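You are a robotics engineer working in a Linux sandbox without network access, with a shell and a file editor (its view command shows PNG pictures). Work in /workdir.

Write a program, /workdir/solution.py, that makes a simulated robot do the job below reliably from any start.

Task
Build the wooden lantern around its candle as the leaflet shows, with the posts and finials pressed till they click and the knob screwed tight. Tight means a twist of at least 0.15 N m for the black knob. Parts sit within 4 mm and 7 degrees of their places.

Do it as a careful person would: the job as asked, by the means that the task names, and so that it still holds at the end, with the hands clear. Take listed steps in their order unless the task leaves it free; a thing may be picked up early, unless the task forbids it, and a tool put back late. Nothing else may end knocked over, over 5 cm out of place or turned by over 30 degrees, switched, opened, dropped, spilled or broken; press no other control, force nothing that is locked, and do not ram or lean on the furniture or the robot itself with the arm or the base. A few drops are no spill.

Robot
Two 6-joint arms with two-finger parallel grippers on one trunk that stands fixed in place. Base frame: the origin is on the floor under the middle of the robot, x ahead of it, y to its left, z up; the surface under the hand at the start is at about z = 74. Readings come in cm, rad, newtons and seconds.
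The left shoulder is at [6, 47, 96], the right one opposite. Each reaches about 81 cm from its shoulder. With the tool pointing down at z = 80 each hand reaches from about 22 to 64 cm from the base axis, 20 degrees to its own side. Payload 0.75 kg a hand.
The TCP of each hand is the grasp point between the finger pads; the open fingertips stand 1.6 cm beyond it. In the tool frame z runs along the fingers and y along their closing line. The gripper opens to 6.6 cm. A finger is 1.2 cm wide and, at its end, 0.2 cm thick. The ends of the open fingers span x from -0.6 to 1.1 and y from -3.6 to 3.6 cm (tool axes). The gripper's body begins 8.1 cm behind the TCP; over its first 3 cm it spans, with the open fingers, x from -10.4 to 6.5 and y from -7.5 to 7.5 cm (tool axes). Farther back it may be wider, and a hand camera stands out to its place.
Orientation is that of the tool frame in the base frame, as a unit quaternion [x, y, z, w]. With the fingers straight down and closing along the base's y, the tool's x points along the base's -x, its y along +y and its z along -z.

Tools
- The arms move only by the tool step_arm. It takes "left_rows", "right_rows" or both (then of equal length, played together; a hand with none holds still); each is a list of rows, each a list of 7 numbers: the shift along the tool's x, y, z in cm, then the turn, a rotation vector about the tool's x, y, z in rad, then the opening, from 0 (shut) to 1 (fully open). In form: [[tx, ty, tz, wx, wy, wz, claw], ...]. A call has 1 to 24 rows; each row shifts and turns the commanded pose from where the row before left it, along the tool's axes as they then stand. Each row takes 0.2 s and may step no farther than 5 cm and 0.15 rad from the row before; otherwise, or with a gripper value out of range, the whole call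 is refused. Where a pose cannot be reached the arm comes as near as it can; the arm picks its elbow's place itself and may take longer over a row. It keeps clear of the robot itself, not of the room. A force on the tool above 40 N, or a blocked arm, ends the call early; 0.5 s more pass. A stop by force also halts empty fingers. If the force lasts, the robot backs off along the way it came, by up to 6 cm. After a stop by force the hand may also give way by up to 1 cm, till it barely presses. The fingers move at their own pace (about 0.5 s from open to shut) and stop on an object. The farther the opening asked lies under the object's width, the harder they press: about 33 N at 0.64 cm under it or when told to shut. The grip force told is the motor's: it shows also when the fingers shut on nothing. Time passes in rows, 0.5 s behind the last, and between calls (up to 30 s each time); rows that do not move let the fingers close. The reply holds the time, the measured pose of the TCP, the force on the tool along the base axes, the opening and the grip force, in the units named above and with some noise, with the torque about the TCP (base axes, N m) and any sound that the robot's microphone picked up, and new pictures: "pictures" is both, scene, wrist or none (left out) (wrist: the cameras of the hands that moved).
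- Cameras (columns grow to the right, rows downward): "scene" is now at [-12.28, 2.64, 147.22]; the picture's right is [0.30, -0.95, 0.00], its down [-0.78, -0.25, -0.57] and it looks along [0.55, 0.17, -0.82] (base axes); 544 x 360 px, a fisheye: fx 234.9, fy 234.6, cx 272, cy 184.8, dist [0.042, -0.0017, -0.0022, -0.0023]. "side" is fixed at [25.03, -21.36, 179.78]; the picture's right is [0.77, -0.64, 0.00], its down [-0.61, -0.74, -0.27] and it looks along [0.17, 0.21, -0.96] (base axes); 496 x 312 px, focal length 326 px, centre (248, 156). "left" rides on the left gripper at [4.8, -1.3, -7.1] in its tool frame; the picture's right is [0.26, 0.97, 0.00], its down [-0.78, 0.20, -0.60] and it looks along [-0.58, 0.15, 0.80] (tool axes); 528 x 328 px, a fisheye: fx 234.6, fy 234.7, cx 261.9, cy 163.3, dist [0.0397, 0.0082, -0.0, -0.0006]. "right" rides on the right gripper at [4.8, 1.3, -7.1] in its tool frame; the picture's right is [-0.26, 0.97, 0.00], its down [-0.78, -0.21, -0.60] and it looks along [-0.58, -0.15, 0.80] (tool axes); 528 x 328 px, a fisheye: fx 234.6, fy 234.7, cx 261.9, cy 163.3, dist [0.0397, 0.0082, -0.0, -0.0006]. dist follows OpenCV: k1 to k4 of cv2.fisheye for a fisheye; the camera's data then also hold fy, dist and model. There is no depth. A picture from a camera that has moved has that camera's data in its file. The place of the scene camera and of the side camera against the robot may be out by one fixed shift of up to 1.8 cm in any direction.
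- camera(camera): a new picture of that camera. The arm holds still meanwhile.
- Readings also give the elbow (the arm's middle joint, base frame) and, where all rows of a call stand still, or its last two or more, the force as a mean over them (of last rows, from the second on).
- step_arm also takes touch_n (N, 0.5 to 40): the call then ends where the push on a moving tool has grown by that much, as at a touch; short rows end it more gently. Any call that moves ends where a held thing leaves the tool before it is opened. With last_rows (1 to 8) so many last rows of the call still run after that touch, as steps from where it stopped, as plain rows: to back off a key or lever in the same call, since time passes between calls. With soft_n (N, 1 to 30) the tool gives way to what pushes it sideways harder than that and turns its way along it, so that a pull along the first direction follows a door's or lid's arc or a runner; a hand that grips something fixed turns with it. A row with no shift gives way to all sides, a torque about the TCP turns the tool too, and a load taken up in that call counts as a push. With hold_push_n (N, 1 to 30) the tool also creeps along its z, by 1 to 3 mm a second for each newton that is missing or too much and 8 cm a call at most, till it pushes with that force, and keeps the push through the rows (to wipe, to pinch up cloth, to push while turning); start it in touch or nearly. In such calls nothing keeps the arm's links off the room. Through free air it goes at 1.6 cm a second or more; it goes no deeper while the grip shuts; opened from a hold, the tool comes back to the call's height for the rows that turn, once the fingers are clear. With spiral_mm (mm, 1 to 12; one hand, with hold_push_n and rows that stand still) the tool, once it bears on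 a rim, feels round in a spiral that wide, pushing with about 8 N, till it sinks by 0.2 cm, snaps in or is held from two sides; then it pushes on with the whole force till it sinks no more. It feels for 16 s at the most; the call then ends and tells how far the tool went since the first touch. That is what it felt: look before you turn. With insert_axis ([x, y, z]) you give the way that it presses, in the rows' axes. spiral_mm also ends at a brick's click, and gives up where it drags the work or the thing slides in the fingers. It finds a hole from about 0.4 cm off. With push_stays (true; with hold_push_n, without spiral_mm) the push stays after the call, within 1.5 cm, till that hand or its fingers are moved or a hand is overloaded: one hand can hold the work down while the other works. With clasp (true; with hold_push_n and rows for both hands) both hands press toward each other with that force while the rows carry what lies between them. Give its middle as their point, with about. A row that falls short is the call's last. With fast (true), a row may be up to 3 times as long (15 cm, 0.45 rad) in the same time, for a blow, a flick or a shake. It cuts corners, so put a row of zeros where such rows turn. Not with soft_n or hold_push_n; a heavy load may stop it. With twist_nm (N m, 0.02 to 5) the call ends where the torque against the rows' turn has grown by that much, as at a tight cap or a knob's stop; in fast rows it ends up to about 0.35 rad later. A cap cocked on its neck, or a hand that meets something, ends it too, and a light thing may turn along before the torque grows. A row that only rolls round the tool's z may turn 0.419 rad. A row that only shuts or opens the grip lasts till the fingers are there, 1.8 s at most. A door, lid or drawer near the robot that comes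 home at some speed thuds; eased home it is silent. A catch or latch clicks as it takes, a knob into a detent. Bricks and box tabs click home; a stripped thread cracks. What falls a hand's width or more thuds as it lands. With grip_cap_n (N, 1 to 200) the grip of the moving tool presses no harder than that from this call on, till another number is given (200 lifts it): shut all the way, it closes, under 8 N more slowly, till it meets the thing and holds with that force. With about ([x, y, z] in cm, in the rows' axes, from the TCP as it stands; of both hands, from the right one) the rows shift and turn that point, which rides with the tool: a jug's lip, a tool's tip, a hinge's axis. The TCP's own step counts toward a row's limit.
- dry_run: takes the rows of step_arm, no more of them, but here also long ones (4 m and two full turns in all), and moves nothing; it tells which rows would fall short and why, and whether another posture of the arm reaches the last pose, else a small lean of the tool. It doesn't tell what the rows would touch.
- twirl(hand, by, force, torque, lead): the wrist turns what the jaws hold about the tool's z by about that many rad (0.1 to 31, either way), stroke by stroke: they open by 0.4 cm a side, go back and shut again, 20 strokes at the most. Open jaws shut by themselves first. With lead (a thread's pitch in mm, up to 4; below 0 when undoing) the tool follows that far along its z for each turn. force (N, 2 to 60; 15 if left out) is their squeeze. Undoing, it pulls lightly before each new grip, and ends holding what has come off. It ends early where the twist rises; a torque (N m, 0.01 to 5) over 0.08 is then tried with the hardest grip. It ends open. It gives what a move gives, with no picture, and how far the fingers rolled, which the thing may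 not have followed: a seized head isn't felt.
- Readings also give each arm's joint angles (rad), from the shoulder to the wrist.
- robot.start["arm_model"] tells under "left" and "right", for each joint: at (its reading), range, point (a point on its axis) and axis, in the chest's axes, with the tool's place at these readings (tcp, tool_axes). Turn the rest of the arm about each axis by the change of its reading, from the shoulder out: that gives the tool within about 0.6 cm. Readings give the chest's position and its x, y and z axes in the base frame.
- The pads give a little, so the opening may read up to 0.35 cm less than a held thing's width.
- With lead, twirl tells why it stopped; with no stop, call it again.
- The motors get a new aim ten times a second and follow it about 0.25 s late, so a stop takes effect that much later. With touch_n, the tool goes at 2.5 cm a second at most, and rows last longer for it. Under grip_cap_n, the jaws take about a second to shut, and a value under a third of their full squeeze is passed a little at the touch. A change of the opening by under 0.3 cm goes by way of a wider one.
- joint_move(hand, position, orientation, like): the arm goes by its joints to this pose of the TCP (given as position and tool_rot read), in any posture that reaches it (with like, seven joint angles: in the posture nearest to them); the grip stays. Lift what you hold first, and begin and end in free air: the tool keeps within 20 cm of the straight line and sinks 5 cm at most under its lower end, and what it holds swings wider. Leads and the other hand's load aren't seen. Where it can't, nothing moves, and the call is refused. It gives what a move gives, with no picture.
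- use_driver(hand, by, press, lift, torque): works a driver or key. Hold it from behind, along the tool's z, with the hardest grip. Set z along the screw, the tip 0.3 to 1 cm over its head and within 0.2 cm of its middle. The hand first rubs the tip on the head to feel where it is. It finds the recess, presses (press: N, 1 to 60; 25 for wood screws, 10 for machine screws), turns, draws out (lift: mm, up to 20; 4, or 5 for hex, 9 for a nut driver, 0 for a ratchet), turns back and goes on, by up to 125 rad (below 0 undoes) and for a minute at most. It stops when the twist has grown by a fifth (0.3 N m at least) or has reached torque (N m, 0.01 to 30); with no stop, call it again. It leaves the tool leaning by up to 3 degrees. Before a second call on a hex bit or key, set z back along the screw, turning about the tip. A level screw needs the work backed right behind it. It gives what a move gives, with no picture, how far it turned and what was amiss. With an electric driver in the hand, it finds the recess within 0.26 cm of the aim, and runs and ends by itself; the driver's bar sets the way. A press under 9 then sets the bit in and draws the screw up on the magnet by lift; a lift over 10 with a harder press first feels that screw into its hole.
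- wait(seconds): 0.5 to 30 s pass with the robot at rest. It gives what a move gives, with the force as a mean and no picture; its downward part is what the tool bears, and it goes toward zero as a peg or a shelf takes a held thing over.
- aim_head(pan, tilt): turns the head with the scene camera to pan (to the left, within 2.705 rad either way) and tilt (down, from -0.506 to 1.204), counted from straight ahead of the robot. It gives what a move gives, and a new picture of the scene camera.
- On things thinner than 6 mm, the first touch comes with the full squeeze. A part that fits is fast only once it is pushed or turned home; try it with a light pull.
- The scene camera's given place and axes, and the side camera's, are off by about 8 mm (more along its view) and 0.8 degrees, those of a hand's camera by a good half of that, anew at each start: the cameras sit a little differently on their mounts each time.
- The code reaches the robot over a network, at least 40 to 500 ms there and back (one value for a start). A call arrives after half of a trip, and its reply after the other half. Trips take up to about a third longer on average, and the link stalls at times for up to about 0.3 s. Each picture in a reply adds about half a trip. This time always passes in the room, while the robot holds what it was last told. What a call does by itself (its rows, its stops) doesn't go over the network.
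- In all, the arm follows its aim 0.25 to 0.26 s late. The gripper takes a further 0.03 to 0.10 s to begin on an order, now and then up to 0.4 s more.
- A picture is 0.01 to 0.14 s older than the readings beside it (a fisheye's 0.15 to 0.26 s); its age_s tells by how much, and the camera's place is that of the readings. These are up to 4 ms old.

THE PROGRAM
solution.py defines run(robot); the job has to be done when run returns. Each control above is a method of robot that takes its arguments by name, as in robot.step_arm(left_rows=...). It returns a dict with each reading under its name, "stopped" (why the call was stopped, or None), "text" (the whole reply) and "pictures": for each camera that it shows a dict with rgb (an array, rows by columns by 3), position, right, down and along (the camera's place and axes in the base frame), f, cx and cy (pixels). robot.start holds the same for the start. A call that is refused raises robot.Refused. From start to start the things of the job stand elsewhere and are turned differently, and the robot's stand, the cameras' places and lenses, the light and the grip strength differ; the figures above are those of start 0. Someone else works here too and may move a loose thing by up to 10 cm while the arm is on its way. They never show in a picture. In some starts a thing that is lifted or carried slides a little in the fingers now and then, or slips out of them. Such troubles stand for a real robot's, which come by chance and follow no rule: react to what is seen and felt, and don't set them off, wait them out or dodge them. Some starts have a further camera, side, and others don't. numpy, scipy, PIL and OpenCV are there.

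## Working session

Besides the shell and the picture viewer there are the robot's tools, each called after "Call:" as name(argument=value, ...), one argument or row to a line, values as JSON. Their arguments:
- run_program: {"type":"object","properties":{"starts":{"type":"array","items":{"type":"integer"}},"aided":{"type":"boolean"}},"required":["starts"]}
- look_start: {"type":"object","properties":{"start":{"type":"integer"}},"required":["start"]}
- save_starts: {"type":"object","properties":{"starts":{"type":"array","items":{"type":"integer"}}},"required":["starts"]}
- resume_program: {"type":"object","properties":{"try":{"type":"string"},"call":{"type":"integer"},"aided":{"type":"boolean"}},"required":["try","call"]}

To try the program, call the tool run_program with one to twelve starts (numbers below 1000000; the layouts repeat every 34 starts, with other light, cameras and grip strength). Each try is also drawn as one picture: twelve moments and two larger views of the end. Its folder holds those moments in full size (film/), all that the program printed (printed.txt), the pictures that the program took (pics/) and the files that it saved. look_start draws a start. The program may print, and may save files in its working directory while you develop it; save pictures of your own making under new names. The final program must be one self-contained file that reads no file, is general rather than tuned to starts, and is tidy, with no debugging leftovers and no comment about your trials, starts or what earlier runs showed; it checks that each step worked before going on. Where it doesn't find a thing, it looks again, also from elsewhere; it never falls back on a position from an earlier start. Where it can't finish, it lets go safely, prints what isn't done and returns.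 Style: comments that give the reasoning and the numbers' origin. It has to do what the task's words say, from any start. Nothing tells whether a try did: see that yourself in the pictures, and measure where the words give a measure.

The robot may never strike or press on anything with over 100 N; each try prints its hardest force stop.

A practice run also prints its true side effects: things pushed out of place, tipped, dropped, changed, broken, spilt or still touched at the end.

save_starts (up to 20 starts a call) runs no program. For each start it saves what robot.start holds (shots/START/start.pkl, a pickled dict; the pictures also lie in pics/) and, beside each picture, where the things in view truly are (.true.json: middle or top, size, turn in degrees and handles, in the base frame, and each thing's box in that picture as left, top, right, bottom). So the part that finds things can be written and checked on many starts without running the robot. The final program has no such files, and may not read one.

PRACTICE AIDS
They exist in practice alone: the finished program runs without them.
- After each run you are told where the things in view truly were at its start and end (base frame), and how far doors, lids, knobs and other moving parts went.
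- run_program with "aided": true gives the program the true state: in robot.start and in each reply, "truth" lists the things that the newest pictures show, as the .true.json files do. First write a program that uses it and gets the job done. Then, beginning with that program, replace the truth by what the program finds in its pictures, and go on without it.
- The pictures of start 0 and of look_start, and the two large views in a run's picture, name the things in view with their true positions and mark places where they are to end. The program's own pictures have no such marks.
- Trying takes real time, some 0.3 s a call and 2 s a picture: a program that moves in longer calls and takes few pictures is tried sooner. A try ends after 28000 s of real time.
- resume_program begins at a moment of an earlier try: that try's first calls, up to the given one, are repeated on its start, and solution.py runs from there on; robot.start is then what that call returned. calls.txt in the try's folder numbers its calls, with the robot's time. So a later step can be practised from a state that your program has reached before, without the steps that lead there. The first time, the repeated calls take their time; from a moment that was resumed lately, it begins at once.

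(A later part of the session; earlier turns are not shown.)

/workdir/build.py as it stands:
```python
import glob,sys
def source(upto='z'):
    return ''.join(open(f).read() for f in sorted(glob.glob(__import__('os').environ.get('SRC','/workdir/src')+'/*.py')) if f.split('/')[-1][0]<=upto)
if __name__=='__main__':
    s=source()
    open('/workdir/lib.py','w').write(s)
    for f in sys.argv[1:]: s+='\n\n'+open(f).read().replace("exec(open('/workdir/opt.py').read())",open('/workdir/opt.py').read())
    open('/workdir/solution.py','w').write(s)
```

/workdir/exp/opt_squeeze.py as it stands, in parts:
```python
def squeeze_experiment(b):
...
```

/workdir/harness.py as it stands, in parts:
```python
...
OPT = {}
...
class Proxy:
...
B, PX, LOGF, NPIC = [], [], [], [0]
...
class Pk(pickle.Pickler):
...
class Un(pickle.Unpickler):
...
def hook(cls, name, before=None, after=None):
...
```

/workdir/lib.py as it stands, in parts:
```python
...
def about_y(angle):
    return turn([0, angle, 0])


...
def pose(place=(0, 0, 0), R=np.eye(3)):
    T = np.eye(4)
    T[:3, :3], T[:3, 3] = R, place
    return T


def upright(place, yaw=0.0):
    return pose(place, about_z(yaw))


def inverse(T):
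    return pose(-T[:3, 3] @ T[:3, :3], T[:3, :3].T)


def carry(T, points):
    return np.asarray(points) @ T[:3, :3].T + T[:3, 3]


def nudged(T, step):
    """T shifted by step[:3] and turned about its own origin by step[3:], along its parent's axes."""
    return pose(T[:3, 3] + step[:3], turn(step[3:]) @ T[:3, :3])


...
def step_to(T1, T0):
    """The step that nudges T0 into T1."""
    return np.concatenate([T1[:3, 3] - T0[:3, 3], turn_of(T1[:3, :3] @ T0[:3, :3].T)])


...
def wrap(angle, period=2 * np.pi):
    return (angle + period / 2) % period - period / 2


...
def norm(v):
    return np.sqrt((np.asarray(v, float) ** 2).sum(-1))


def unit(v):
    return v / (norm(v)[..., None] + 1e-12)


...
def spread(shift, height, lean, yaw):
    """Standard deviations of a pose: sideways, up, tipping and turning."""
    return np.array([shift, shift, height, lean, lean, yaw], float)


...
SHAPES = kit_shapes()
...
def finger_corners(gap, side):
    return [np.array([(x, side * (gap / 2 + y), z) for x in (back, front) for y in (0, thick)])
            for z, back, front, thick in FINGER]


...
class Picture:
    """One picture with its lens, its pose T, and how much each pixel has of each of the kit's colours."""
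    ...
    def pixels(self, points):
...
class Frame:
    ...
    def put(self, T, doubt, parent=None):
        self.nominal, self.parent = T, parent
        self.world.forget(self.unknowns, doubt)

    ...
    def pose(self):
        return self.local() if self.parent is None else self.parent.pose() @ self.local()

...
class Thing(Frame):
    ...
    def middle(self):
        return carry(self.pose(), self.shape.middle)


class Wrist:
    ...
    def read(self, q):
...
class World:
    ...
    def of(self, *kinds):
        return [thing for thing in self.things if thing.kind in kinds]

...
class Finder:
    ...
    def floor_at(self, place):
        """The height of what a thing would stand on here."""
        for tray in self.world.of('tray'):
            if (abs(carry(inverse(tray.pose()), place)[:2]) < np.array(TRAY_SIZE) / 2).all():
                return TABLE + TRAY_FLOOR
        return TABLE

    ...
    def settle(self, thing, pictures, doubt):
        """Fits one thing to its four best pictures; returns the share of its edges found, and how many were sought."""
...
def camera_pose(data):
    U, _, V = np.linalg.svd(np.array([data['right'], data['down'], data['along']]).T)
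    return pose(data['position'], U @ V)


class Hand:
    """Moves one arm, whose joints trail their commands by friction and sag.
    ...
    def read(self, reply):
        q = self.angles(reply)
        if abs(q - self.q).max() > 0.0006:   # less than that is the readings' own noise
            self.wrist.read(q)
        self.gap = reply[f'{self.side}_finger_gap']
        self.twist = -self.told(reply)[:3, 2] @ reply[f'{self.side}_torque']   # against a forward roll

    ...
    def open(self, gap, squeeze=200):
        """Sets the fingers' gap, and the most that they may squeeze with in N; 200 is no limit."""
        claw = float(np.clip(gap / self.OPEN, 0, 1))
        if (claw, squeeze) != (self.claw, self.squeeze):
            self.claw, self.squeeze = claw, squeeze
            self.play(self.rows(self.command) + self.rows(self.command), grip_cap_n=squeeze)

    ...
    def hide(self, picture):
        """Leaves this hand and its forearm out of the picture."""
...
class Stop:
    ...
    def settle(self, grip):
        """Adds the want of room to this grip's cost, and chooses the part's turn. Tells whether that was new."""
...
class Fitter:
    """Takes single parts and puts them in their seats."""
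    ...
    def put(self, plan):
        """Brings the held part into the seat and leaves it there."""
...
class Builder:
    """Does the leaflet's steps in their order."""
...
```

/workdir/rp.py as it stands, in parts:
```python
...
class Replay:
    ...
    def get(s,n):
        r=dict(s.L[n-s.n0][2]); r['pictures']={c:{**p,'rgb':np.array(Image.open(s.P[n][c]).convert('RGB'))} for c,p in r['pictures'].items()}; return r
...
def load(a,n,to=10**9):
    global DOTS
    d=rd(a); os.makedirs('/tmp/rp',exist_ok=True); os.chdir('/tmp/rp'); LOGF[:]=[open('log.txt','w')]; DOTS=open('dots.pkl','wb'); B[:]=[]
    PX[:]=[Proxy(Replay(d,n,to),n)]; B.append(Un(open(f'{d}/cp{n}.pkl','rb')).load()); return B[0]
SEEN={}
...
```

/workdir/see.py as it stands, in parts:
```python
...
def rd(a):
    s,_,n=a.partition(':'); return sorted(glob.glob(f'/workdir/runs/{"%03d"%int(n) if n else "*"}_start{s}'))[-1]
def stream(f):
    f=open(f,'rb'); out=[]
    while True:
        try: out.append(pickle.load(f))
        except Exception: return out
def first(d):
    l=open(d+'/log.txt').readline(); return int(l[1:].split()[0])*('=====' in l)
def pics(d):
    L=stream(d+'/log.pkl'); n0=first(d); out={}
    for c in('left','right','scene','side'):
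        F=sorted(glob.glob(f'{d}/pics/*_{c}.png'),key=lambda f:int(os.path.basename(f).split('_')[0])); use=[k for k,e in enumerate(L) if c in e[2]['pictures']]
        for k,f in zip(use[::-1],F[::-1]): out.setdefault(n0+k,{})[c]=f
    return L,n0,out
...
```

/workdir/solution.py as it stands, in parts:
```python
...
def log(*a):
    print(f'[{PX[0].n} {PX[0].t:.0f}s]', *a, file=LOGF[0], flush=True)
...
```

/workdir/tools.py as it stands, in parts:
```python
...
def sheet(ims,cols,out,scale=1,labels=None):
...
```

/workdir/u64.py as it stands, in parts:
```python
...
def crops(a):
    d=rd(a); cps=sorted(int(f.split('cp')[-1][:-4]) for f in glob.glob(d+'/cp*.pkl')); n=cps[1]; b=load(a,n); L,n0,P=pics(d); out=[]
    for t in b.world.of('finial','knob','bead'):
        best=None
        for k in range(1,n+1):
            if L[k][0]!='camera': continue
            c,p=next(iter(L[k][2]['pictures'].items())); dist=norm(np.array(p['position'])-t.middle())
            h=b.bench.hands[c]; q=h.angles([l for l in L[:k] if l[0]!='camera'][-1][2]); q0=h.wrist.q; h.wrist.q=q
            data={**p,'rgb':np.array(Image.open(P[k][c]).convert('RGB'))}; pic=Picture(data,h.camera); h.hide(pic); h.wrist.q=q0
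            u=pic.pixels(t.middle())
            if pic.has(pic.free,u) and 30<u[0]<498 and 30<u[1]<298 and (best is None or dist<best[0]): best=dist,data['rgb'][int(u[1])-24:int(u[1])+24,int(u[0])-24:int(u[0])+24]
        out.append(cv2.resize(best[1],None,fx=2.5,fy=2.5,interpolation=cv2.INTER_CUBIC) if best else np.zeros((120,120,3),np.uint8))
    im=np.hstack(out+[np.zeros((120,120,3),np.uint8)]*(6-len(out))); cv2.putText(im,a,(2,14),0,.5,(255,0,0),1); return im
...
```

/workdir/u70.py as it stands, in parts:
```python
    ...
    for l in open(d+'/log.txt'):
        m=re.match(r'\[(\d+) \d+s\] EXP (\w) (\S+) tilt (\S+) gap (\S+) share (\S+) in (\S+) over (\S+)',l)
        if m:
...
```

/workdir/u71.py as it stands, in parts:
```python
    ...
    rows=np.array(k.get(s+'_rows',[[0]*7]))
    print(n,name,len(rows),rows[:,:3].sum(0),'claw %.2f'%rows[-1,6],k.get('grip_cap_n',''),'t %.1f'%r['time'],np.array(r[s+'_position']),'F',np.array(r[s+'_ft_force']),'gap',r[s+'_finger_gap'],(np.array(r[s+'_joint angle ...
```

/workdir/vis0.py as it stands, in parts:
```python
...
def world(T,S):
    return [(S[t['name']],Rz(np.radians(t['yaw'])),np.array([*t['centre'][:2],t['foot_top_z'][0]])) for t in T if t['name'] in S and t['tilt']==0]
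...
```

View /workdir/v/a.png

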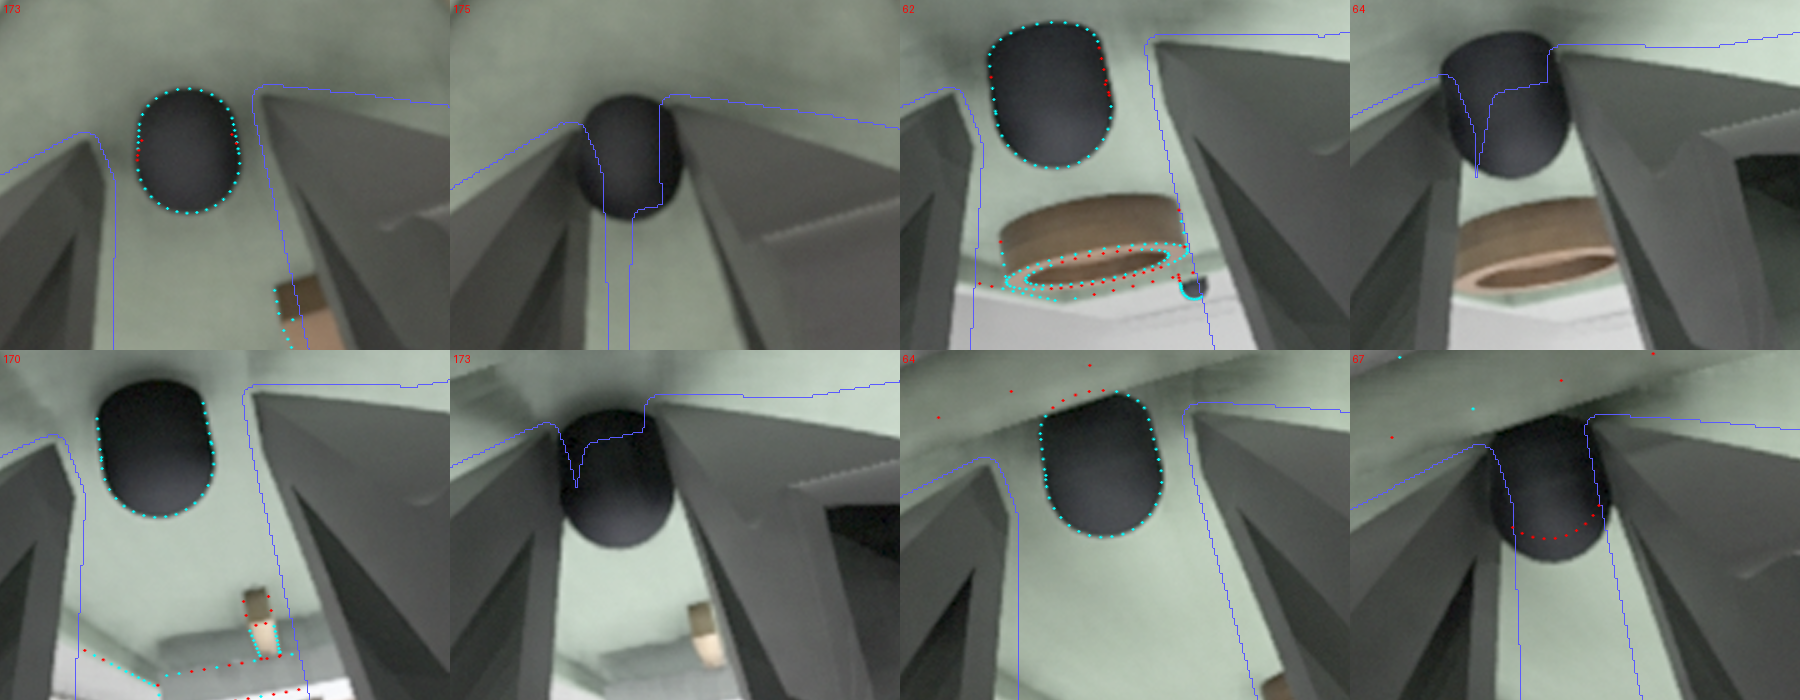

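```bash
cd /workdir; export OMP_NUM_THREADS=1; cat > u72.py <<'E'
import sys,glob,numpy as np
from see import *
from lib import *
np.set_printoptions(precision=3,suppress=True,linewidth=200)
def told(r,s): return pose(r[s+'_position'],Rotation.from_quat(r[s+'_tool_rot']).as_matrix())
for d in sorted(glob.glob('runs/%s_start*'%sys.argv[1]))[:int(sys.argv[2])]:
    L=stream(d+'/log.pkl'); st=L[0][2]; M={s:inverse(told(st,s))@camera_pose(st['pictures'][s]) for s in('left','right')}
    last=st; out=[]
    for n,(name,k,r,ex) in enumerate(L):
        if name!='camera': last=r; continue
        s=k['camera']; T=camera_pose(r['pictures'][s])@inverse(M[s])
        nx=next((e[2] for e in L[n:] if e[0]!='camera'),last)
        out.append([n,*step_to(T,told(last,s)),r['pictures'][s]['age_s']])
    o=np.array(out); dd=norm(o[:,1:4]); print(d[-3:],'shift q50/90/99/max',np.quantile(dd,[.5,.9,.99,1]),'turn',np.quantile(norm(o[:,4:7]),[.5,.9,1]),'mean',o[:,1:4].mean(0),'n>.1',(dd>.1).sum(),'of',len(dd))
print({k:v for k,v in r['pictures'][s].items()} if name=='camera' else [e[2] for e in L if e[0]=='camera'][-1])
E
python u72.py 023 12; python u72.py 025 3 | head -3
```

```text
t80 shift q50/90/99/max [0.068 0.198 0.26  0.34 ] turn [0.003 0.005 0.007] mean [ 0.05   0.004 -0.009] n>.1 145 of 404
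t81 shift q50/90/99/max [0.058 0.177 0.214 0.234] turn [0.002 0.003 0.006] mean [-0.036  0.038  0.007] n>.1 126 of 348
t82 shift q50/90/99/max [0.051 0.149 0.195 0.248] turn [0.002 0.003 0.012] mean [-0.002  0.043  0.016] n>.1 133 of 394
t83 shift q50/90/99/max [0.051 0.121 0.144 0.158] turn [0.002 0.003 0.005] mean [-0.034 -0.021  0.012] n>.1 57 of 371
t84 shift q50/90/99/max [0.055 0.109 0.133 0.151] turn [0.002 0.003 0.004] mean [-0.021  0.035  0.005] n>.1 58 of 317
t85 shift q50/90/99/max [0.053 0.142 0.173 0.184] turn [0.002 0.003 0.005] mean [ 0.008  0.047 -0.016] n>.1 173 of 480
t86 shift q50/90/99/max [0.043 0.174 0.244 0.268] turn [0.002 0.003 0.004] mean [ 0.015  0.045 -0.   ] n>.1 107 of 307
t87 shift q50/90/99/max [0.051 0.182 0.24  0.243] turn [0.002 0.003 0.01 ] mean [ 0.026  0.038 -0.004] n>.1 124 of 344
t88 shift q50/90/99/max [0.043 0.165 0.196 0.207] turn [0.002 0.004 0.005] mean [ 0.009 -0.04  -0.013] n>.1 78 of 318
t89 shift q50/90/99/max [0.069 0.186 0.234 0.248] turn [0.002 0.004 0.006] mean [-0.051 -0.029 -0.005] n>.1 133 of 327
t90 shift q50/90/99/max [0.055 0.172 0.214 0.295] turn [0.002 0.003 0.005] mean [ 0.015  0.031 -0.005] n>.1 156 of 448
t91 shift q50/90/99/max [0.087 0.219 0.277 0.298] turn [0.003 0.004 0.005] mean [ 0.052 -0.044 -0.008] n>.1 183 of 408
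{'stopped': None, 'text': 'taken', 'taken': '', 'truth': [{'name': 'lantern base', 'centre': [34.7, 6.8, 75.3], 'size': [14.5, 14.5, 2.7], 'yaw': 175.0, 'tilt': 0, 'foot_top_z': [74.0, 76.7]}, {'name': 'candle dish', 'centre': [34.6, 6.8, 76.7], 'size': [5.8, 5.8, 1.5], 'yaw': -116.0, 'tilt': 0, 'foot_top_z': [76.0, 77.5]}, {'name': 'battery candle', 'centre': [34.7, 6.8, 81.2], 'size': [4.4, 4.4, 8.9], 'yaw': -66.0, 'tilt': 0, 'foot_top_z': [76.8, 85.7]}, {'name': 'cross panel', 'centre': [34.2, 1.8, 82.4], 'size': [8.6, 0.5, 12.8], 'yaw': -5.0, 'tilt': 0, 'foot_top_z': [76.0, 88.8]}, {'name': 'cross panel', 'centre': [39.6, 6.3, 82.4], 'size': [8.6, 0.5, 12.8], 'yaw': -95.0, 'tilt': 0, 'foot_top_z': [76.0, 88.8]}, {'name': 'cross panel', 'centre': [29.7, 7.2, 82.4], 'size': [8.6, 0.5, 12.8], 'yaw': -95.0, 'tilt': 0, 'foot_top_z': [76.0, 88.8]}, {'name': 'cross panel', 'centre': [35.2, 11.7, 82.4], 'size': [8.6, 0.5, 12.8], 'yaw': 174.0, 'tilt': 0, 'foot_top_z': [76.0, 88.8]}, {'name': 'roof plate', 'centre': [34.7, 6.8, 92.9], 'size': [13.2, 13.2, 7.8], 'yaw': -5.0, 'tilt': 0, 'foot_top_z': [89.0, 96.8]}, {'name': 'large roof block', 'centre': [34.7, 6.8, 91.1], 'size': [5.8, 5.8, 1.2], 'yaw': 87.0, 'tilt': 0, 'foot_top_z': [90.5, 91.7]}, {'name': 'medium roof block', 'centre': [34.7, 6.8, 92.3], 'size': [4.5, 4.5, 1.2], 'yaw': -92.0, 'tilt': 0, 'foot_top_z': [91.7, 92.9]}, {'name': 'small roof block', 'centre': [34.7, 6.8, 93.5], 'size': [3.2, 3.2, 1.2], 'yaw': 86.0, 'tilt': 0, 'foot_top_z': [92.9, 94.1]}, {'name': 'white bead', 'centre': [34.7, 6.8, 95.0], 'size': [2.5, 2.3, 1.8], 'yaw': 122.0, 'tilt': 0, 'foot_top_z': [94.1, 95.9]}, {'name': 'corner post', 'centre': [39.2, 1.3, 82.3], 'size': [2.0, 2.0, 15.0], 'yaw': 175.0, 'tilt': 0, 'foot_top_z': [74.8, 89.8]}, {'name':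 'corner post', 'centre': [29.3, 2.3, 82.3], 'size': [2.0, 2.0, 15.0], 'yaw': 174.0, 'tilt': 0, 'foot_top_z': [74.8, 89.8]}, {'name': 'corner post', 'centre': [40.1, 11.3, 82.3], 'size': [2.0, 2.0, 15.0], 'yaw': -95.0, 'tilt': 0, 'foot_top_z': [74.8, 89.8]}, {'name': 'corner post', 'centre': [30.2, 12.2, 82.3], 'size': [2.0, 2.0, 15.0], 'yaw': -6.0, 'tilt': 0, 'foot_top_z': [74.8, 89.8]}], 'pictures': {'left': {'position': array([  8.58,  13.86, 100.98]), 'right': array([ 0.324,  0.934, -0.15 ]), 'down': array([0.188, 0.092, 0.978]), 'along': array([ 0.927, -0.345, -0.146]), 'f': 234.6, 'cx': 261.9, 'cy': 163.3, 'fy': 234.7, 'dist': array([ 0.04 ,  0.008, -0.   , -0.001]), 'model': 'fisheye', 'age_s': 0.242}}}
100 shift q50/90/99/max [0.051 0.075 0.144 0.163] turn [0.002 0.004 0.005] mean [-0.032  0.022  0.005] n>.1 3 of 147
101 shift q50/90/99/max [0.048 0.085 0.158 0.172] turn [0.002 0.003 0.004] mean [-0.025 -0.004 -0.009] n>.1 9 of 145
109 shift q50/90/99/max [0.042 0.105 0.184 0.19 ] turn [0.003 0.004 0.005] mean [-0.029 -0.03   0.008] n>.1 12 of 83
```

```bash
cd /workdir; export OMP_NUM_THREADS=1; cat > u72.py <<'E'
import sys,glob,numpy as np
from see import *
from lib import *
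np.set_printoptions(precision=3,suppress=True,linewidth=200)
def told(r,s): return pose(r[s+'_position'],Rotation.from_quat(r[s+'_tool_rot']).as_matrix())
for d in sorted(glob.glob('runs/%s_start*'%sys.argv[1]))[:int(sys.argv[2])]:
    L=stream(d+'/log.pkl'); st=L[0][2]
    for s in ('left','right'):
        M=inverse(told(st,s))@camera_pose(st['pictures'][s]); last=st; rec=[]
        for n,(name,k,r,ex) in enumerate(L):
            if name!='camera': last=r; continue
            if k['camera']==s: rec.append((n,told(last,s),camera_pose(r['pictures'][s]),told(next((e[2] for e in L[n:] if e[0]!='camera'),last),s)))
        dm=np.median([step_to(inverse(T)@C,M) for n,T,C,_ in rec],0); M2=nudged(M,dm)
        o=np.array([[n,*step_to(C@inverse(M2),T)] for n,T,C,_ in rec]); dd=norm(o[:,1:4])
        print(d[-3:],s[0],'mount',dm[:3],'shift q50/90/99/max',np.quantile(dd,[.5,.9,.99,1]),'turn',np.quantile(norm(o[:,4:7]),[.5,1]),'n>.08',(dd>.08).sum(),'of',len(dd), 'at',o[dd>.12,0].astype(int)[:6])
E
python u72.py 023 4; python u72.py 025 12 | grep "t99\|t97"
```

```text
t80 l mount [ 0.054 -0.026  0.019] shift q50/90/99/max [0.107 0.169 0.209 0.323] turn [0.002 0.007] n>.08 149 of 217 at [ 9 11 13 15 17 88]
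t80 r mount [0.016 0.013 0.   ] shift q50/90/99/max [0.041 0.061 0.077 0.082] turn [0.002 0.005] n>.08 2 of 187 at []
t81 l mount [ 0.    -0.058 -0.064] shift q50/90/99/max [0.108 0.153 0.179 0.197] turn [0.001 0.003] n>.08 126 of 165 at [  9  11  13  15  19 267]
t81 r mount [-0.018 -0.026  0.015] shift q50/90/99/max [0.026 0.042 0.055 0.065] turn [0.001 0.004] n>.08 0 of 183 at []
t82 l mount [-0.014 -0.051 -0.039] shift q50/90/99/max [0.093 0.146 0.194 0.271] turn [0.001 0.004] n>.08 140 of 197 at [ 11  13  48  65 256 264]
t82 r mount [ 0.026 -0.021 -0.   ] shift q50/90/99/max [0.027 0.045 0.078 0.108] turn [0.001 0.01 ] n>.08 2 of 197 at []
t83 l mount [-0.007  0.002 -0.031] shift q50/90/99/max [0.078 0.115 0.139 0.144] turn [0.001 0.003] n>.08 87 of 185 at [  9  13  15  70  77 348]
t83 r mount [ 0.015  0.004 -0.013] shift q50/90/99/max [0.032 0.05  0.078 0.1  ] turn [0.001 0.004] n>.08 2 of 186 at []
t97 l mount [-0.001  0.161  0.041] shift q50/90/99/max [0.068 0.16  0.161 0.161] turn [0.001 0.002] n>.08 4 of 9 at [15 17 48]
t97 r mount [ 0.03   0.045 -0.015] shift q50/90/99/max [0.026 0.044 0.068 0.08 ] turn [0.001 0.003] n>.08 0 of 137 at []
t99 l mount [ 0.014 -0.178 -0.011] shift q50/90/99/max [0.076 0.186 0.208 0.211] turn [0.002 0.003] n>.08 4 of 8 at [21 23]
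t99 r mount [-0.011 -0.02  -0.031] shift q50/90/99/max [0.029 0.05  0.064 0.078] turn [0.002 0.005] n>.08 0 of 113 at []
```

```bash
cd /workdir; export OMP_NUM_THREADS=1; python see.py s97 64 s94 175 s92 66 s99 67 --crop=200,60,528,328 --sc=2.2 --cols=2 --gamma=0.5
```

```text
Traceback (most recent call last):
  File "/workdir/see.py", line 25, in <module>
    n=int(a); f=list(P[n].values())[0]; im=np.array(Image.open(f).convert('RGB')); h,w=im.shape[:2]
                     ~^^^
KeyError: 66
```

View /workdir/v/a.png

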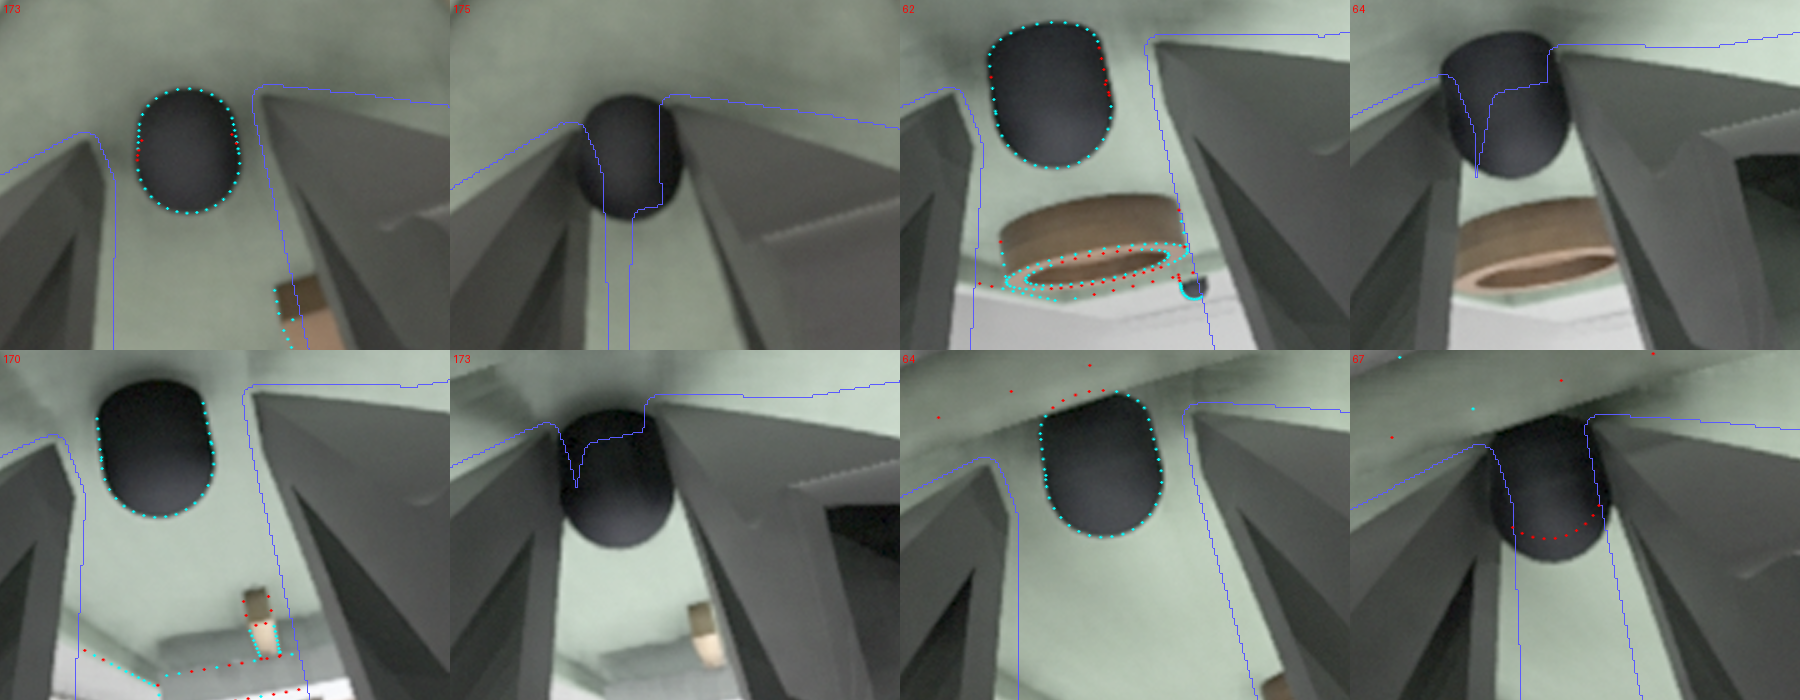

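```bash
cd /workdir; export OMP_NUM_THREADS=1; cat > u73.py <<'E'
from rp import *
from tools import sheet
import re
ims=[];lab=[]
for a in sys.argv[1:]:
    d=rd(a); txt=open(d+'/log.txt').read(); cps=sorted(int(f.split('cp')[-1][:-4]) for f in glob.glob(d+'/cp*.pkl'))
    b=load(a,cps[-1]); os.chdir('/workdir'); L,n0,P=pics(d)
    n=[int(m) for m in re.findall(r'\[(\d+) \d+s\] EXP',txt)][-9]; side=L[n][1]['camera']; h=b.bench.hands[side]
    data={**L[n][2]['pictures'][side],'rgb':np.array(Image.open(P[n][side]).convert('RGB'))}
    h.gap=L[n-1][2][side+'_finger_gap']; p=Picture(data,h.camera); h.hide(p); print(a,side,(inverse(h.pose())@p.T)[:3,3])
    sc=2.2; im=cv2.resize((255*(data['rgb']/255)**.5).astype(np.uint8),None,fx=sc,fy=sc,interpolation=cv2.INTER_CUBIC)
    cs,_=cv2.findContours(cv2.resize(p.free,None,fx=sc,fy=sc,interpolation=0),cv2.RETR_LIST,cv2.CHAIN_APPROX_SIMPLE); cv2.drawContours(im,cs,-1,(90,90,255),1)
    for s in (-1,1):
        for k,sec in enumerate(finger_corners(h.gap,s)):
            for j,(u,v) in enumerate(p.pixels(carry(h.pose(),sec))):
                cv2.putText(im,'%d%s'%(k,'bBfF'[j]),(int(u*sc),int(v*sc)),0,.45,(255,0,0),1); cv2.circle(im,(int(u*sc),int(v*sc)),2,(255,255,0),-1)
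    ims.append(im[int(60*sc):,int(150*sc):]); lab.append(a)
sheet(ims,2,'/workdir/v/a.png',1,lab)
E
rm v/a.png; python u73.py 97 94 92 96
```

```text
97 right [ 3.78  1.14 -6.65]
94 right [ 4.84  1.28 -7.49]
92 right [ 5.41  1.21 -7.62]
96 right [ 4.3   1.15 -6.61]
```

View /workdir/v/a.png

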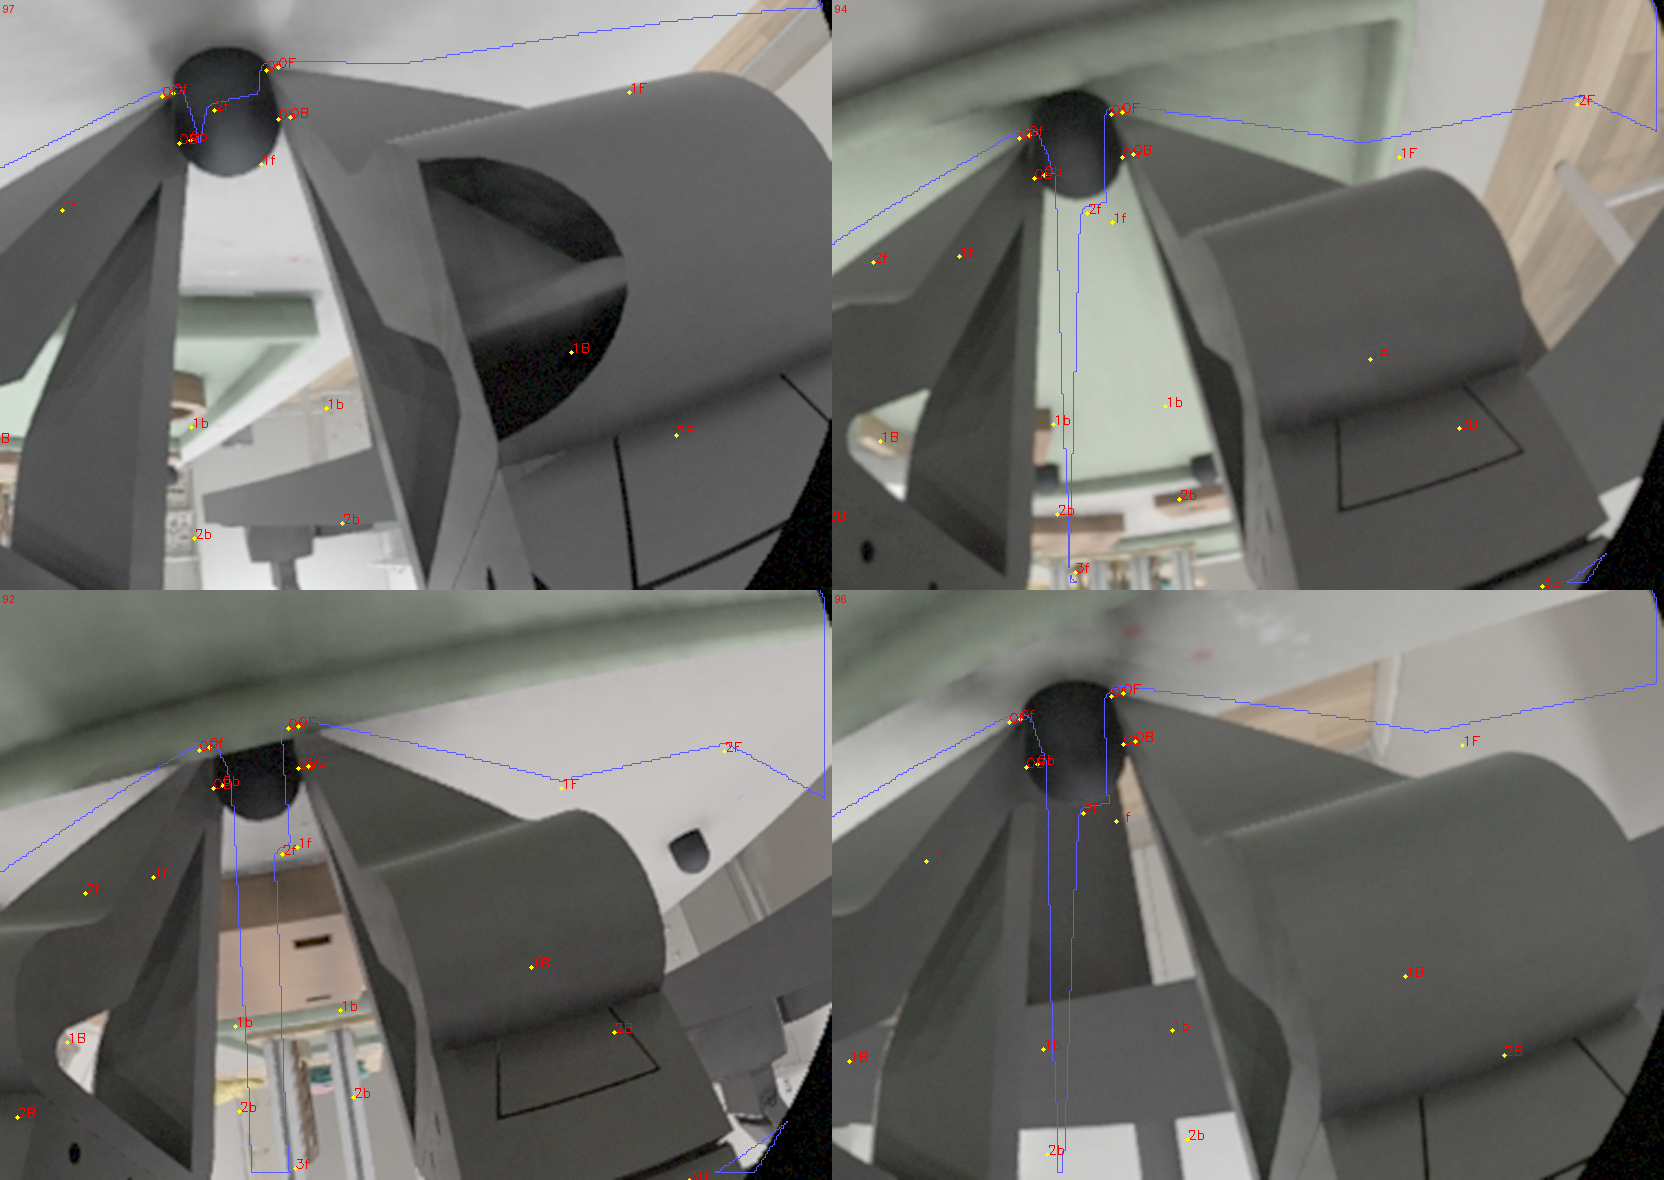

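```bash
cd /workdir; export OMP_NUM_THREADS=1 OPENBLAS_NUM_THREADS=1; mkdir -p /tmp/fin; cat > u74.py <<'E'
# collects survey and approach pictures of finials by replaying run 025
from rp import *
import rp
exec(open('/workdir/exp/opt_squeeze.py').read()); OPT['t0']=time.time(); OPT['minutes']=999
def checkpoint(*a): pass
def save(name,obj):
    with open(f'/tmp/fin/{name}.pkl','wb') as f: Pk(f).dump(obj)
def got(r,f,kinds,pictures,*a): OPT['pics']=pictures
hook(Finder,'find',None,got)
hook(Bench,'survey',None,lambda r,b: save(A+'_survey',(B[0],OPT['pics'])))
def expected(r,f,hand,part):
    OPT['near']=OPT.get('near',[])[-1:]+[SEEN[PX[0].n]]; OPT['k']=OPT.get('k',0)+1
    if norm(hand.pose()[:3,3]-part.middle())<4: save(f'{A}_near{PX[0].n}',(B[0],part,OPT['near']))
    for n in list(SEEN)[:-2]: del SEEN[n]
hook(Fitter,'expect',None,expected)
for A in sys.argv[1:]:
    d=rd(A+':25'); os.makedirs('/tmp/rp'+A,exist_ok=True); os.chdir('/tmp/rp'+A); LOGF[:]=[open('log.txt','w')]; DOTS=open('dots.pkl','wb'); B[:]=[]; SEEN.clear()
    rp.DOTS=DOTS; PX[:]=[Proxy(Replay(d,0,10**9),0)]; B.append(Builder(PX[0])); o,ap=Hand.open,Fitter.approach
    try: squeeze_experiment(B[0])
    except Done as e: print(A,PX[0].n,e)
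    Hand.open,Fitter.approach=o,ap; print(A,'done',PX[0].n,flush=True)
E
(python u74.py 109 113 92 93 94 95 > /tmp/o1 2>&1 &); timeout 570 python u74.py 100 98 96 97 99 101 > /tmp/o2 2>&1; cat /tmp/o1 /tmp/o2 | tail -20; ls /tmp/fin | wc -l
```

```text
The fingers closed to 1.96 cm on the finial.
109 done 225
113 done 376
92 done 393
93 done 372
94 done 361
95 done 373
100 done 376
98 done 379
96 done 378
97 done 379
99 done 309
101 done 374
58
```

```bash
cd /workdir; sed -n 1,110p src/a_geometry.py
```

```text
"""Builds the wooden lantern with two soft arms and their hand cameras.

Lengths are in cm and angles in rad, in the robot's base frame; a pose is a 4 x 4 matrix.
"""
import collections
import contextlib
import copy
import functools
import itertools
import re

import cv2
import numpy as np
from scipy.linalg import block_diag
from scipy.sparse.csgraph import dijkstra
from scipy.spatial.transform import Rotation

cv2.setNumThreads(1)

HANDS = ('left', 'right')
TABLE = 74.0                      # the task's height of the work surface
UP = np.array([0.0, 0.0, 1.0])
QUARTERS = [k * np.pi / 2 for k in range(4)]


class Trouble(Exception):
    """A step did not work; the caller may look again and repeat it."""


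class Missing(Trouble):
    """A thing is not where it was thought to be."""

    def __init__(self, thing):
        super().__init__(f'the {thing.kind} is not where it was')
        self.thing = thing


# ---------------------------------------------------------------- poses

def turn(vector):
    return cv2.Rodrigues(np.asarray(vector, float))[0]


def turn_of(R):
    return Rotation.from_matrix(R).as_rotvec()


def about_y(angle):
    return turn([0, angle, 0])


def about_z(angle):
    return turn([0, 0, angle])


def pose(place=(0, 0, 0), R=np.eye(3)):
    T = np.eye(4)
    T[:3, :3], T[:3, 3] = R, place
    return T


def upright(place, yaw=0.0):
    return pose(place, about_z(yaw))


def inverse(T):
    return pose(-T[:3, 3] @ T[:3, :3], T[:3, :3].T)


def carry(T, points):
    return np.asarray(points) @ T[:3, :3].T + T[:3, 3]


def nudged(T, step):
    """T shifted by step[:3] and turned about its own origin by step[3:], along its parent's axes."""
    return pose(T[:3, 3] + step[:3], turn(step[3:]) @ T[:3, :3])


def shifted(T, step):
    return pose(T[:3, 3] + step, T[:3, :3])


def step_to(T1, T0):
    """The step that nudges T0 into T1."""
    return np.concatenate([T1[:3, 3] - T0[:3, 3], turn_of(T1[:3, :3] @ T0[:3, :3].T)])


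def yaw_of(T):
    return np.arctan2(T[1, 0], T[0, 0])


def lean_of(T):
    return np.arccos(np.clip(T[2, 2], -1, 1))


def wrap(angle, period=2 * np.pi):
    return (angle + period / 2) % period - period / 2


def ramp(value, low, high):
    return np.clip((value - low) / (high - low), 0, 1)


def norm(v):
    return np.sqrt((np.asarray(v, float) ** 2).sum(-1))


def unit(v):
    return v / (norm(v)[..., None] + 1e-12)
```

```bash
cd /workdir; export OMP_NUM_THREADS=1 OPENBLAS_NUM_THREADS=1; cat > u75.py <<'E'
from rp import *
PX[:]=[None]
def lying(place,heading): return upright(place,heading)@pose((-0.9,0,0.83),about_y(np.pi/2))
def test(f,thing,pictures,doubt):
    things=f.world.things; f.world.things=[t for t in things if t is not thing]
    place=thing.middle()*[1,1,0]; place[2]=f.floor_at(place); f.probe.kind,f.probe.shape='finial',SHAPES['finial']; out=[]
    for T in [pose(place)]+[lying(place,k*np.pi/4) for k in range(8)]:
        f.probe.put(T,doubt); s,w=f.settle(f.probe,pictures,doubt); P=f.probe.pose(); out.append((s,w,np.degrees(np.arctan2(P[1,2],P[0,2]))))
    f.world.things=things; return out
def fmt(o):
    l=sorted(o[1:],reverse=True); sec=next((x for x in l if abs(wrap(x[2]-l[0][2],360))>50),(0,0,0))
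    return 'up %.2f/%d ly %.2f@%d (%.2f@%d) %s'%(o[0][0],o[0][1],l[0][0],l[0][2],sec[0],sec[2],'<<<' if l[0][0]>o[0][0] else '')
for A in sys.argv[1:]:
    b,pics_=Un(open(f'/tmp/fin/{A}_survey.pkl','rb')).load(); S={}
    for t in b.world.of('finial'): S[tuple(t.pose()[:2,3])]=fmt(test(b.bench.finder,t,pics_,spread(.3,.05,.003,.3)))
    for fn in sorted(glob.glob(f'/tmp/fin/{A}_near*')):
        b,part,near=Un(open(fn,'rb')).load(); k=min(S,key=lambda k:norm(part.pose()[:2,3]-k)) if S else None
        t0=time.time(); r=fmt(test(b.bench.finder,part,near,spread(.3,.05,.003,.3)))
        print(A,fn.split('near')[1][:-4].rjust(3),'near',r.ljust(42).replace('0.','.'),'| survey',S.pop(k,'').replace('0.','.'),flush=True)
    for k in S: print(A,'   ',' '*47,'| survey',S[k])
E
(python u75.py 109 113 92 93 94 95 > /tmp/o1 2>&1 &); python u75.py 100 98 96 97 99 101 > /tmp/o2 2>&1; sleep 3; cat /tmp/o1 /tmp/o2
```

```text
109 131 near up .82/60 ly .65@171 (.58@-84)          | survey up .81/37 ly .79@88 (.75@176) 
109 212 near up .62/56 ly .62@81 (.56@134) <<<       | survey up .51/28 ly .81@-135 (.75@129) <<<
109  42 near up .94/54 ly .71@134 (.69@-43)          | survey up 1.00/46 ly .71@-143 (.71@88) 
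109                                                     | survey up 0.79/36 ly 0.84@-99 (0.81@-3) <<<
113 137 near up .95/56 ly .67@121 (.62@-54)          | survey up .94/50 ly .82@-88 (.75@-174) 
113 219 near up .57/54 ly .74@-141 (.58@44) <<<      | survey up .74/40 ly .91@-133 (.85@-40) <<<
113 302 near up .85/60 ly .65@142 (.56@-45)          | survey up .95/35 ly .94@177 (.89@-93) 
113  48 near up .84/61 ly .65@-89 (.64@90)           | survey up .96/45 ly .79@-38 (.77@173) 
92 145 near up .93/54 ly .61@144 (.59@-43)          | survey up .99/46 ly .78@-133 (.76@41) 
92 229 near up .83/44 ly .75@84 (.68@-1)            | survey up .93/47 ly .85@178 (.78@93) 
92 315 near up .92/51 ly .72@-51 (.66@132)          | survey up .93/59 ly .65@-93 (.63@-4) 
92  59 near up .87/57 ly .63@-88 (.61@89)           | survey up 1.00/45 ly .78@176 (.78@1) 
93 127 near up .87/52 ly .81@-7 (.67@173)           | survey up .89/41 ly .83@-94 (.81@-43) 
93 212 near up .86/58 ly .64@-179 (.61@3)           | survey up .82/50 ly .80@0 (.73@-134) 
93 296 near up .85/58 ly .69@139 (.59@0)            | survey up .92/31 ly .82@-93 (.74@178) 
93  42 near up .97/52 ly .92@173 (.76@-6)           | survey up 1.00/43 ly .78@140 (.78@-135) 
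94 123 near up .93/54 ly .65@45 (.65@-135)          | survey up .93/41 ly .82@-90 (.81@179) 
94 204 near up .95/35 ly .71@85 (.53@158)           | survey up .93/21 ly .92@-91 (.86@43) 
94 285 near up .87/59 ly .63@90 (.60@-88)           | survey up .87/24 ly .90@178 (.87@48) <<<
94  41 near up .70/54 ly .58@-94 (.57@177)          | survey up .80/47 ly .95@-91 (.73@84) <<<
95 122 near up .81/63 ly .65@-89 (.58@86)           | survey up .74/49 ly .80@6 (.72@126) <<<
95 207 near up .84/37 ly .77@102 (.64@-80)          | survey up .99/33 ly .81@-93 (.79@1) 
95 293 near up .85/57 ly .64@-168 (.58@39)          | survey up .98/26 ly .85@2 (.82@133) 
95  41 near up .87/56 ly .69@85 (.50@-93)           | survey up .86/40 ly .81@42 (.75@-140) 
100 140 near up .39/73 ly .53@-128 (.42@48) <<<      | survey up 1.00/40 ly .86@-140 (.83@-54) 
100 226 near up .95/59 ly .81@-176 (.69@1)           | survey up .80/39 ly .83@-129 (.79@139) <<<
100 317 near up .85/65 ly .56@92 (.50@-172)          | survey up .91/36 ly .82@-93 (.81@-177) 
100  41 near up .64/63 ly .64@-133 (.60@2)           | survey up .86/44 ly .81@-90 (.75@-163) 
98 129 near up .67/59 ly .67@178 (.64@-86) <<<      | survey up .90/45 ly .81@44 (.78@130) 
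98 214 near up .93/57 ly .69@-53 (.64@134)          | survey up .98/42 ly .87@90 (.82@177) 
98 303 near up .83/61 ly .61@-46 (.59@136)          | survey up .80/42 ly .76@10 (.75@93) 
98  45 near up .77/52 ly .71@-94 (.68@86)           | survey up .96/49 ly .82@-89 (.78@-8) 
96 140 near up .90/54 ly .65@143 (.62@-39)          | survey up 1.00/44 ly .85@52 (.80@142) 
96 222 near up .93/57 ly .65@-26 (.55@151)          | survey up .81/44 ly .82@0 (.77@86) <<<
96 302 near up .98/57 ly .89@-51 (.73@129)          | survey up .99/33 ly .75@132 (.73@50) 
96  60 near up .94/54 ly .68@143 (.64@-39)          | survey up .98/47 ly .78@-178 (.77@-87) 
97 139 near up .98/39 ly .86@-95 (.75@85)           | survey up .91/44 ly .80@129 (.77@-168) 
97 221 near up .85/58 ly .74@-76 (.60@100)          | survey up .94/36 ly .79@-177 (.79@48) 
97 303 near up .88/58 ly .73@-53 (.63@130)          | survey up .88/36 ly .89@179 (.84@97) <<<
97  56 near up .86/60 ly .74@83 (.53@-95)           | survey up .90/49 ly .82@-84 (.77@45) 
99 130 near up .91/44 ly .75@87 (.73@3)             | survey up .80/47 ly .83@-97 (.77@94) <<<
99 221 near up .81/59 ly .67@89 (.64@-83)           | survey up .71/41 ly .76@134 (.72@-137) <<<
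99  47 near up .90/54 ly .74@-93 (.51@86)           | survey up .74/46 ly .74@-137 (.72@40) 
99                                                     | survey up 0.85/39 ly 0.78@144 (0.76@-100) 
101 133 near up .94/51 ly .77@-149 (.60@-64)         | survey up .83/38 ly .84@-179 (.80@-91) <<<
101 216 near up .96/51 ly .73@-58 (.68@98)           | survey up .96/34 ly .92@177 (.83@94) 
101 296 near up .85/56 ly .68@-88 (.65@88)           | survey up .94/32 ly .90@178 (.86@95) 
101  44 near up .91/57 ly .77@137 (.69@-43)          | survey up 1.00/44 ly .79@-38 (.78@-93) 
```

```bash
cd /workdir; export OMP_NUM_THREADS=1 OPENBLAS_NUM_THREADS=1; cat > u76.py <<'E'
from rp import *
from tools import sheet
PX[:]=[None]; ims=[];lab=[]
for a in sys.argv[1:]:
    b,part,near=Un(open(f'/tmp/fin/{a.replace(":","_near")}.pkl','rb')).load()
    for p in near:
        u,v=p.pixels(part.middle()); r=2.2*p.focus[0]/norm(p.T[:3,3]-part.middle())
        M=np.array([[130/r,0,130-u*130/r],[0,130/r,130-v*130/r]]); im=cv2.warpAffine((255*(p.rgb/255)**.45).astype(np.uint8),M,(260,260),flags=cv2.INTER_CUBIC)
        e=unit(p.T[:3,3]-part.middle()); ims.append(im); lab.append('%s el%d az%d'%(a,np.degrees(np.arcsin(e[2])),np.degrees(np.arctan2(e[1],e[0]))))
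sheet(ims,6,'/workdir/v/a.png',1,lab)
E
rm v/a.png; python u76.py 109:212 113:219 100:140 100:41 98:129 94:41 98:45 95:122 109:131
```

```text
(no output)
```

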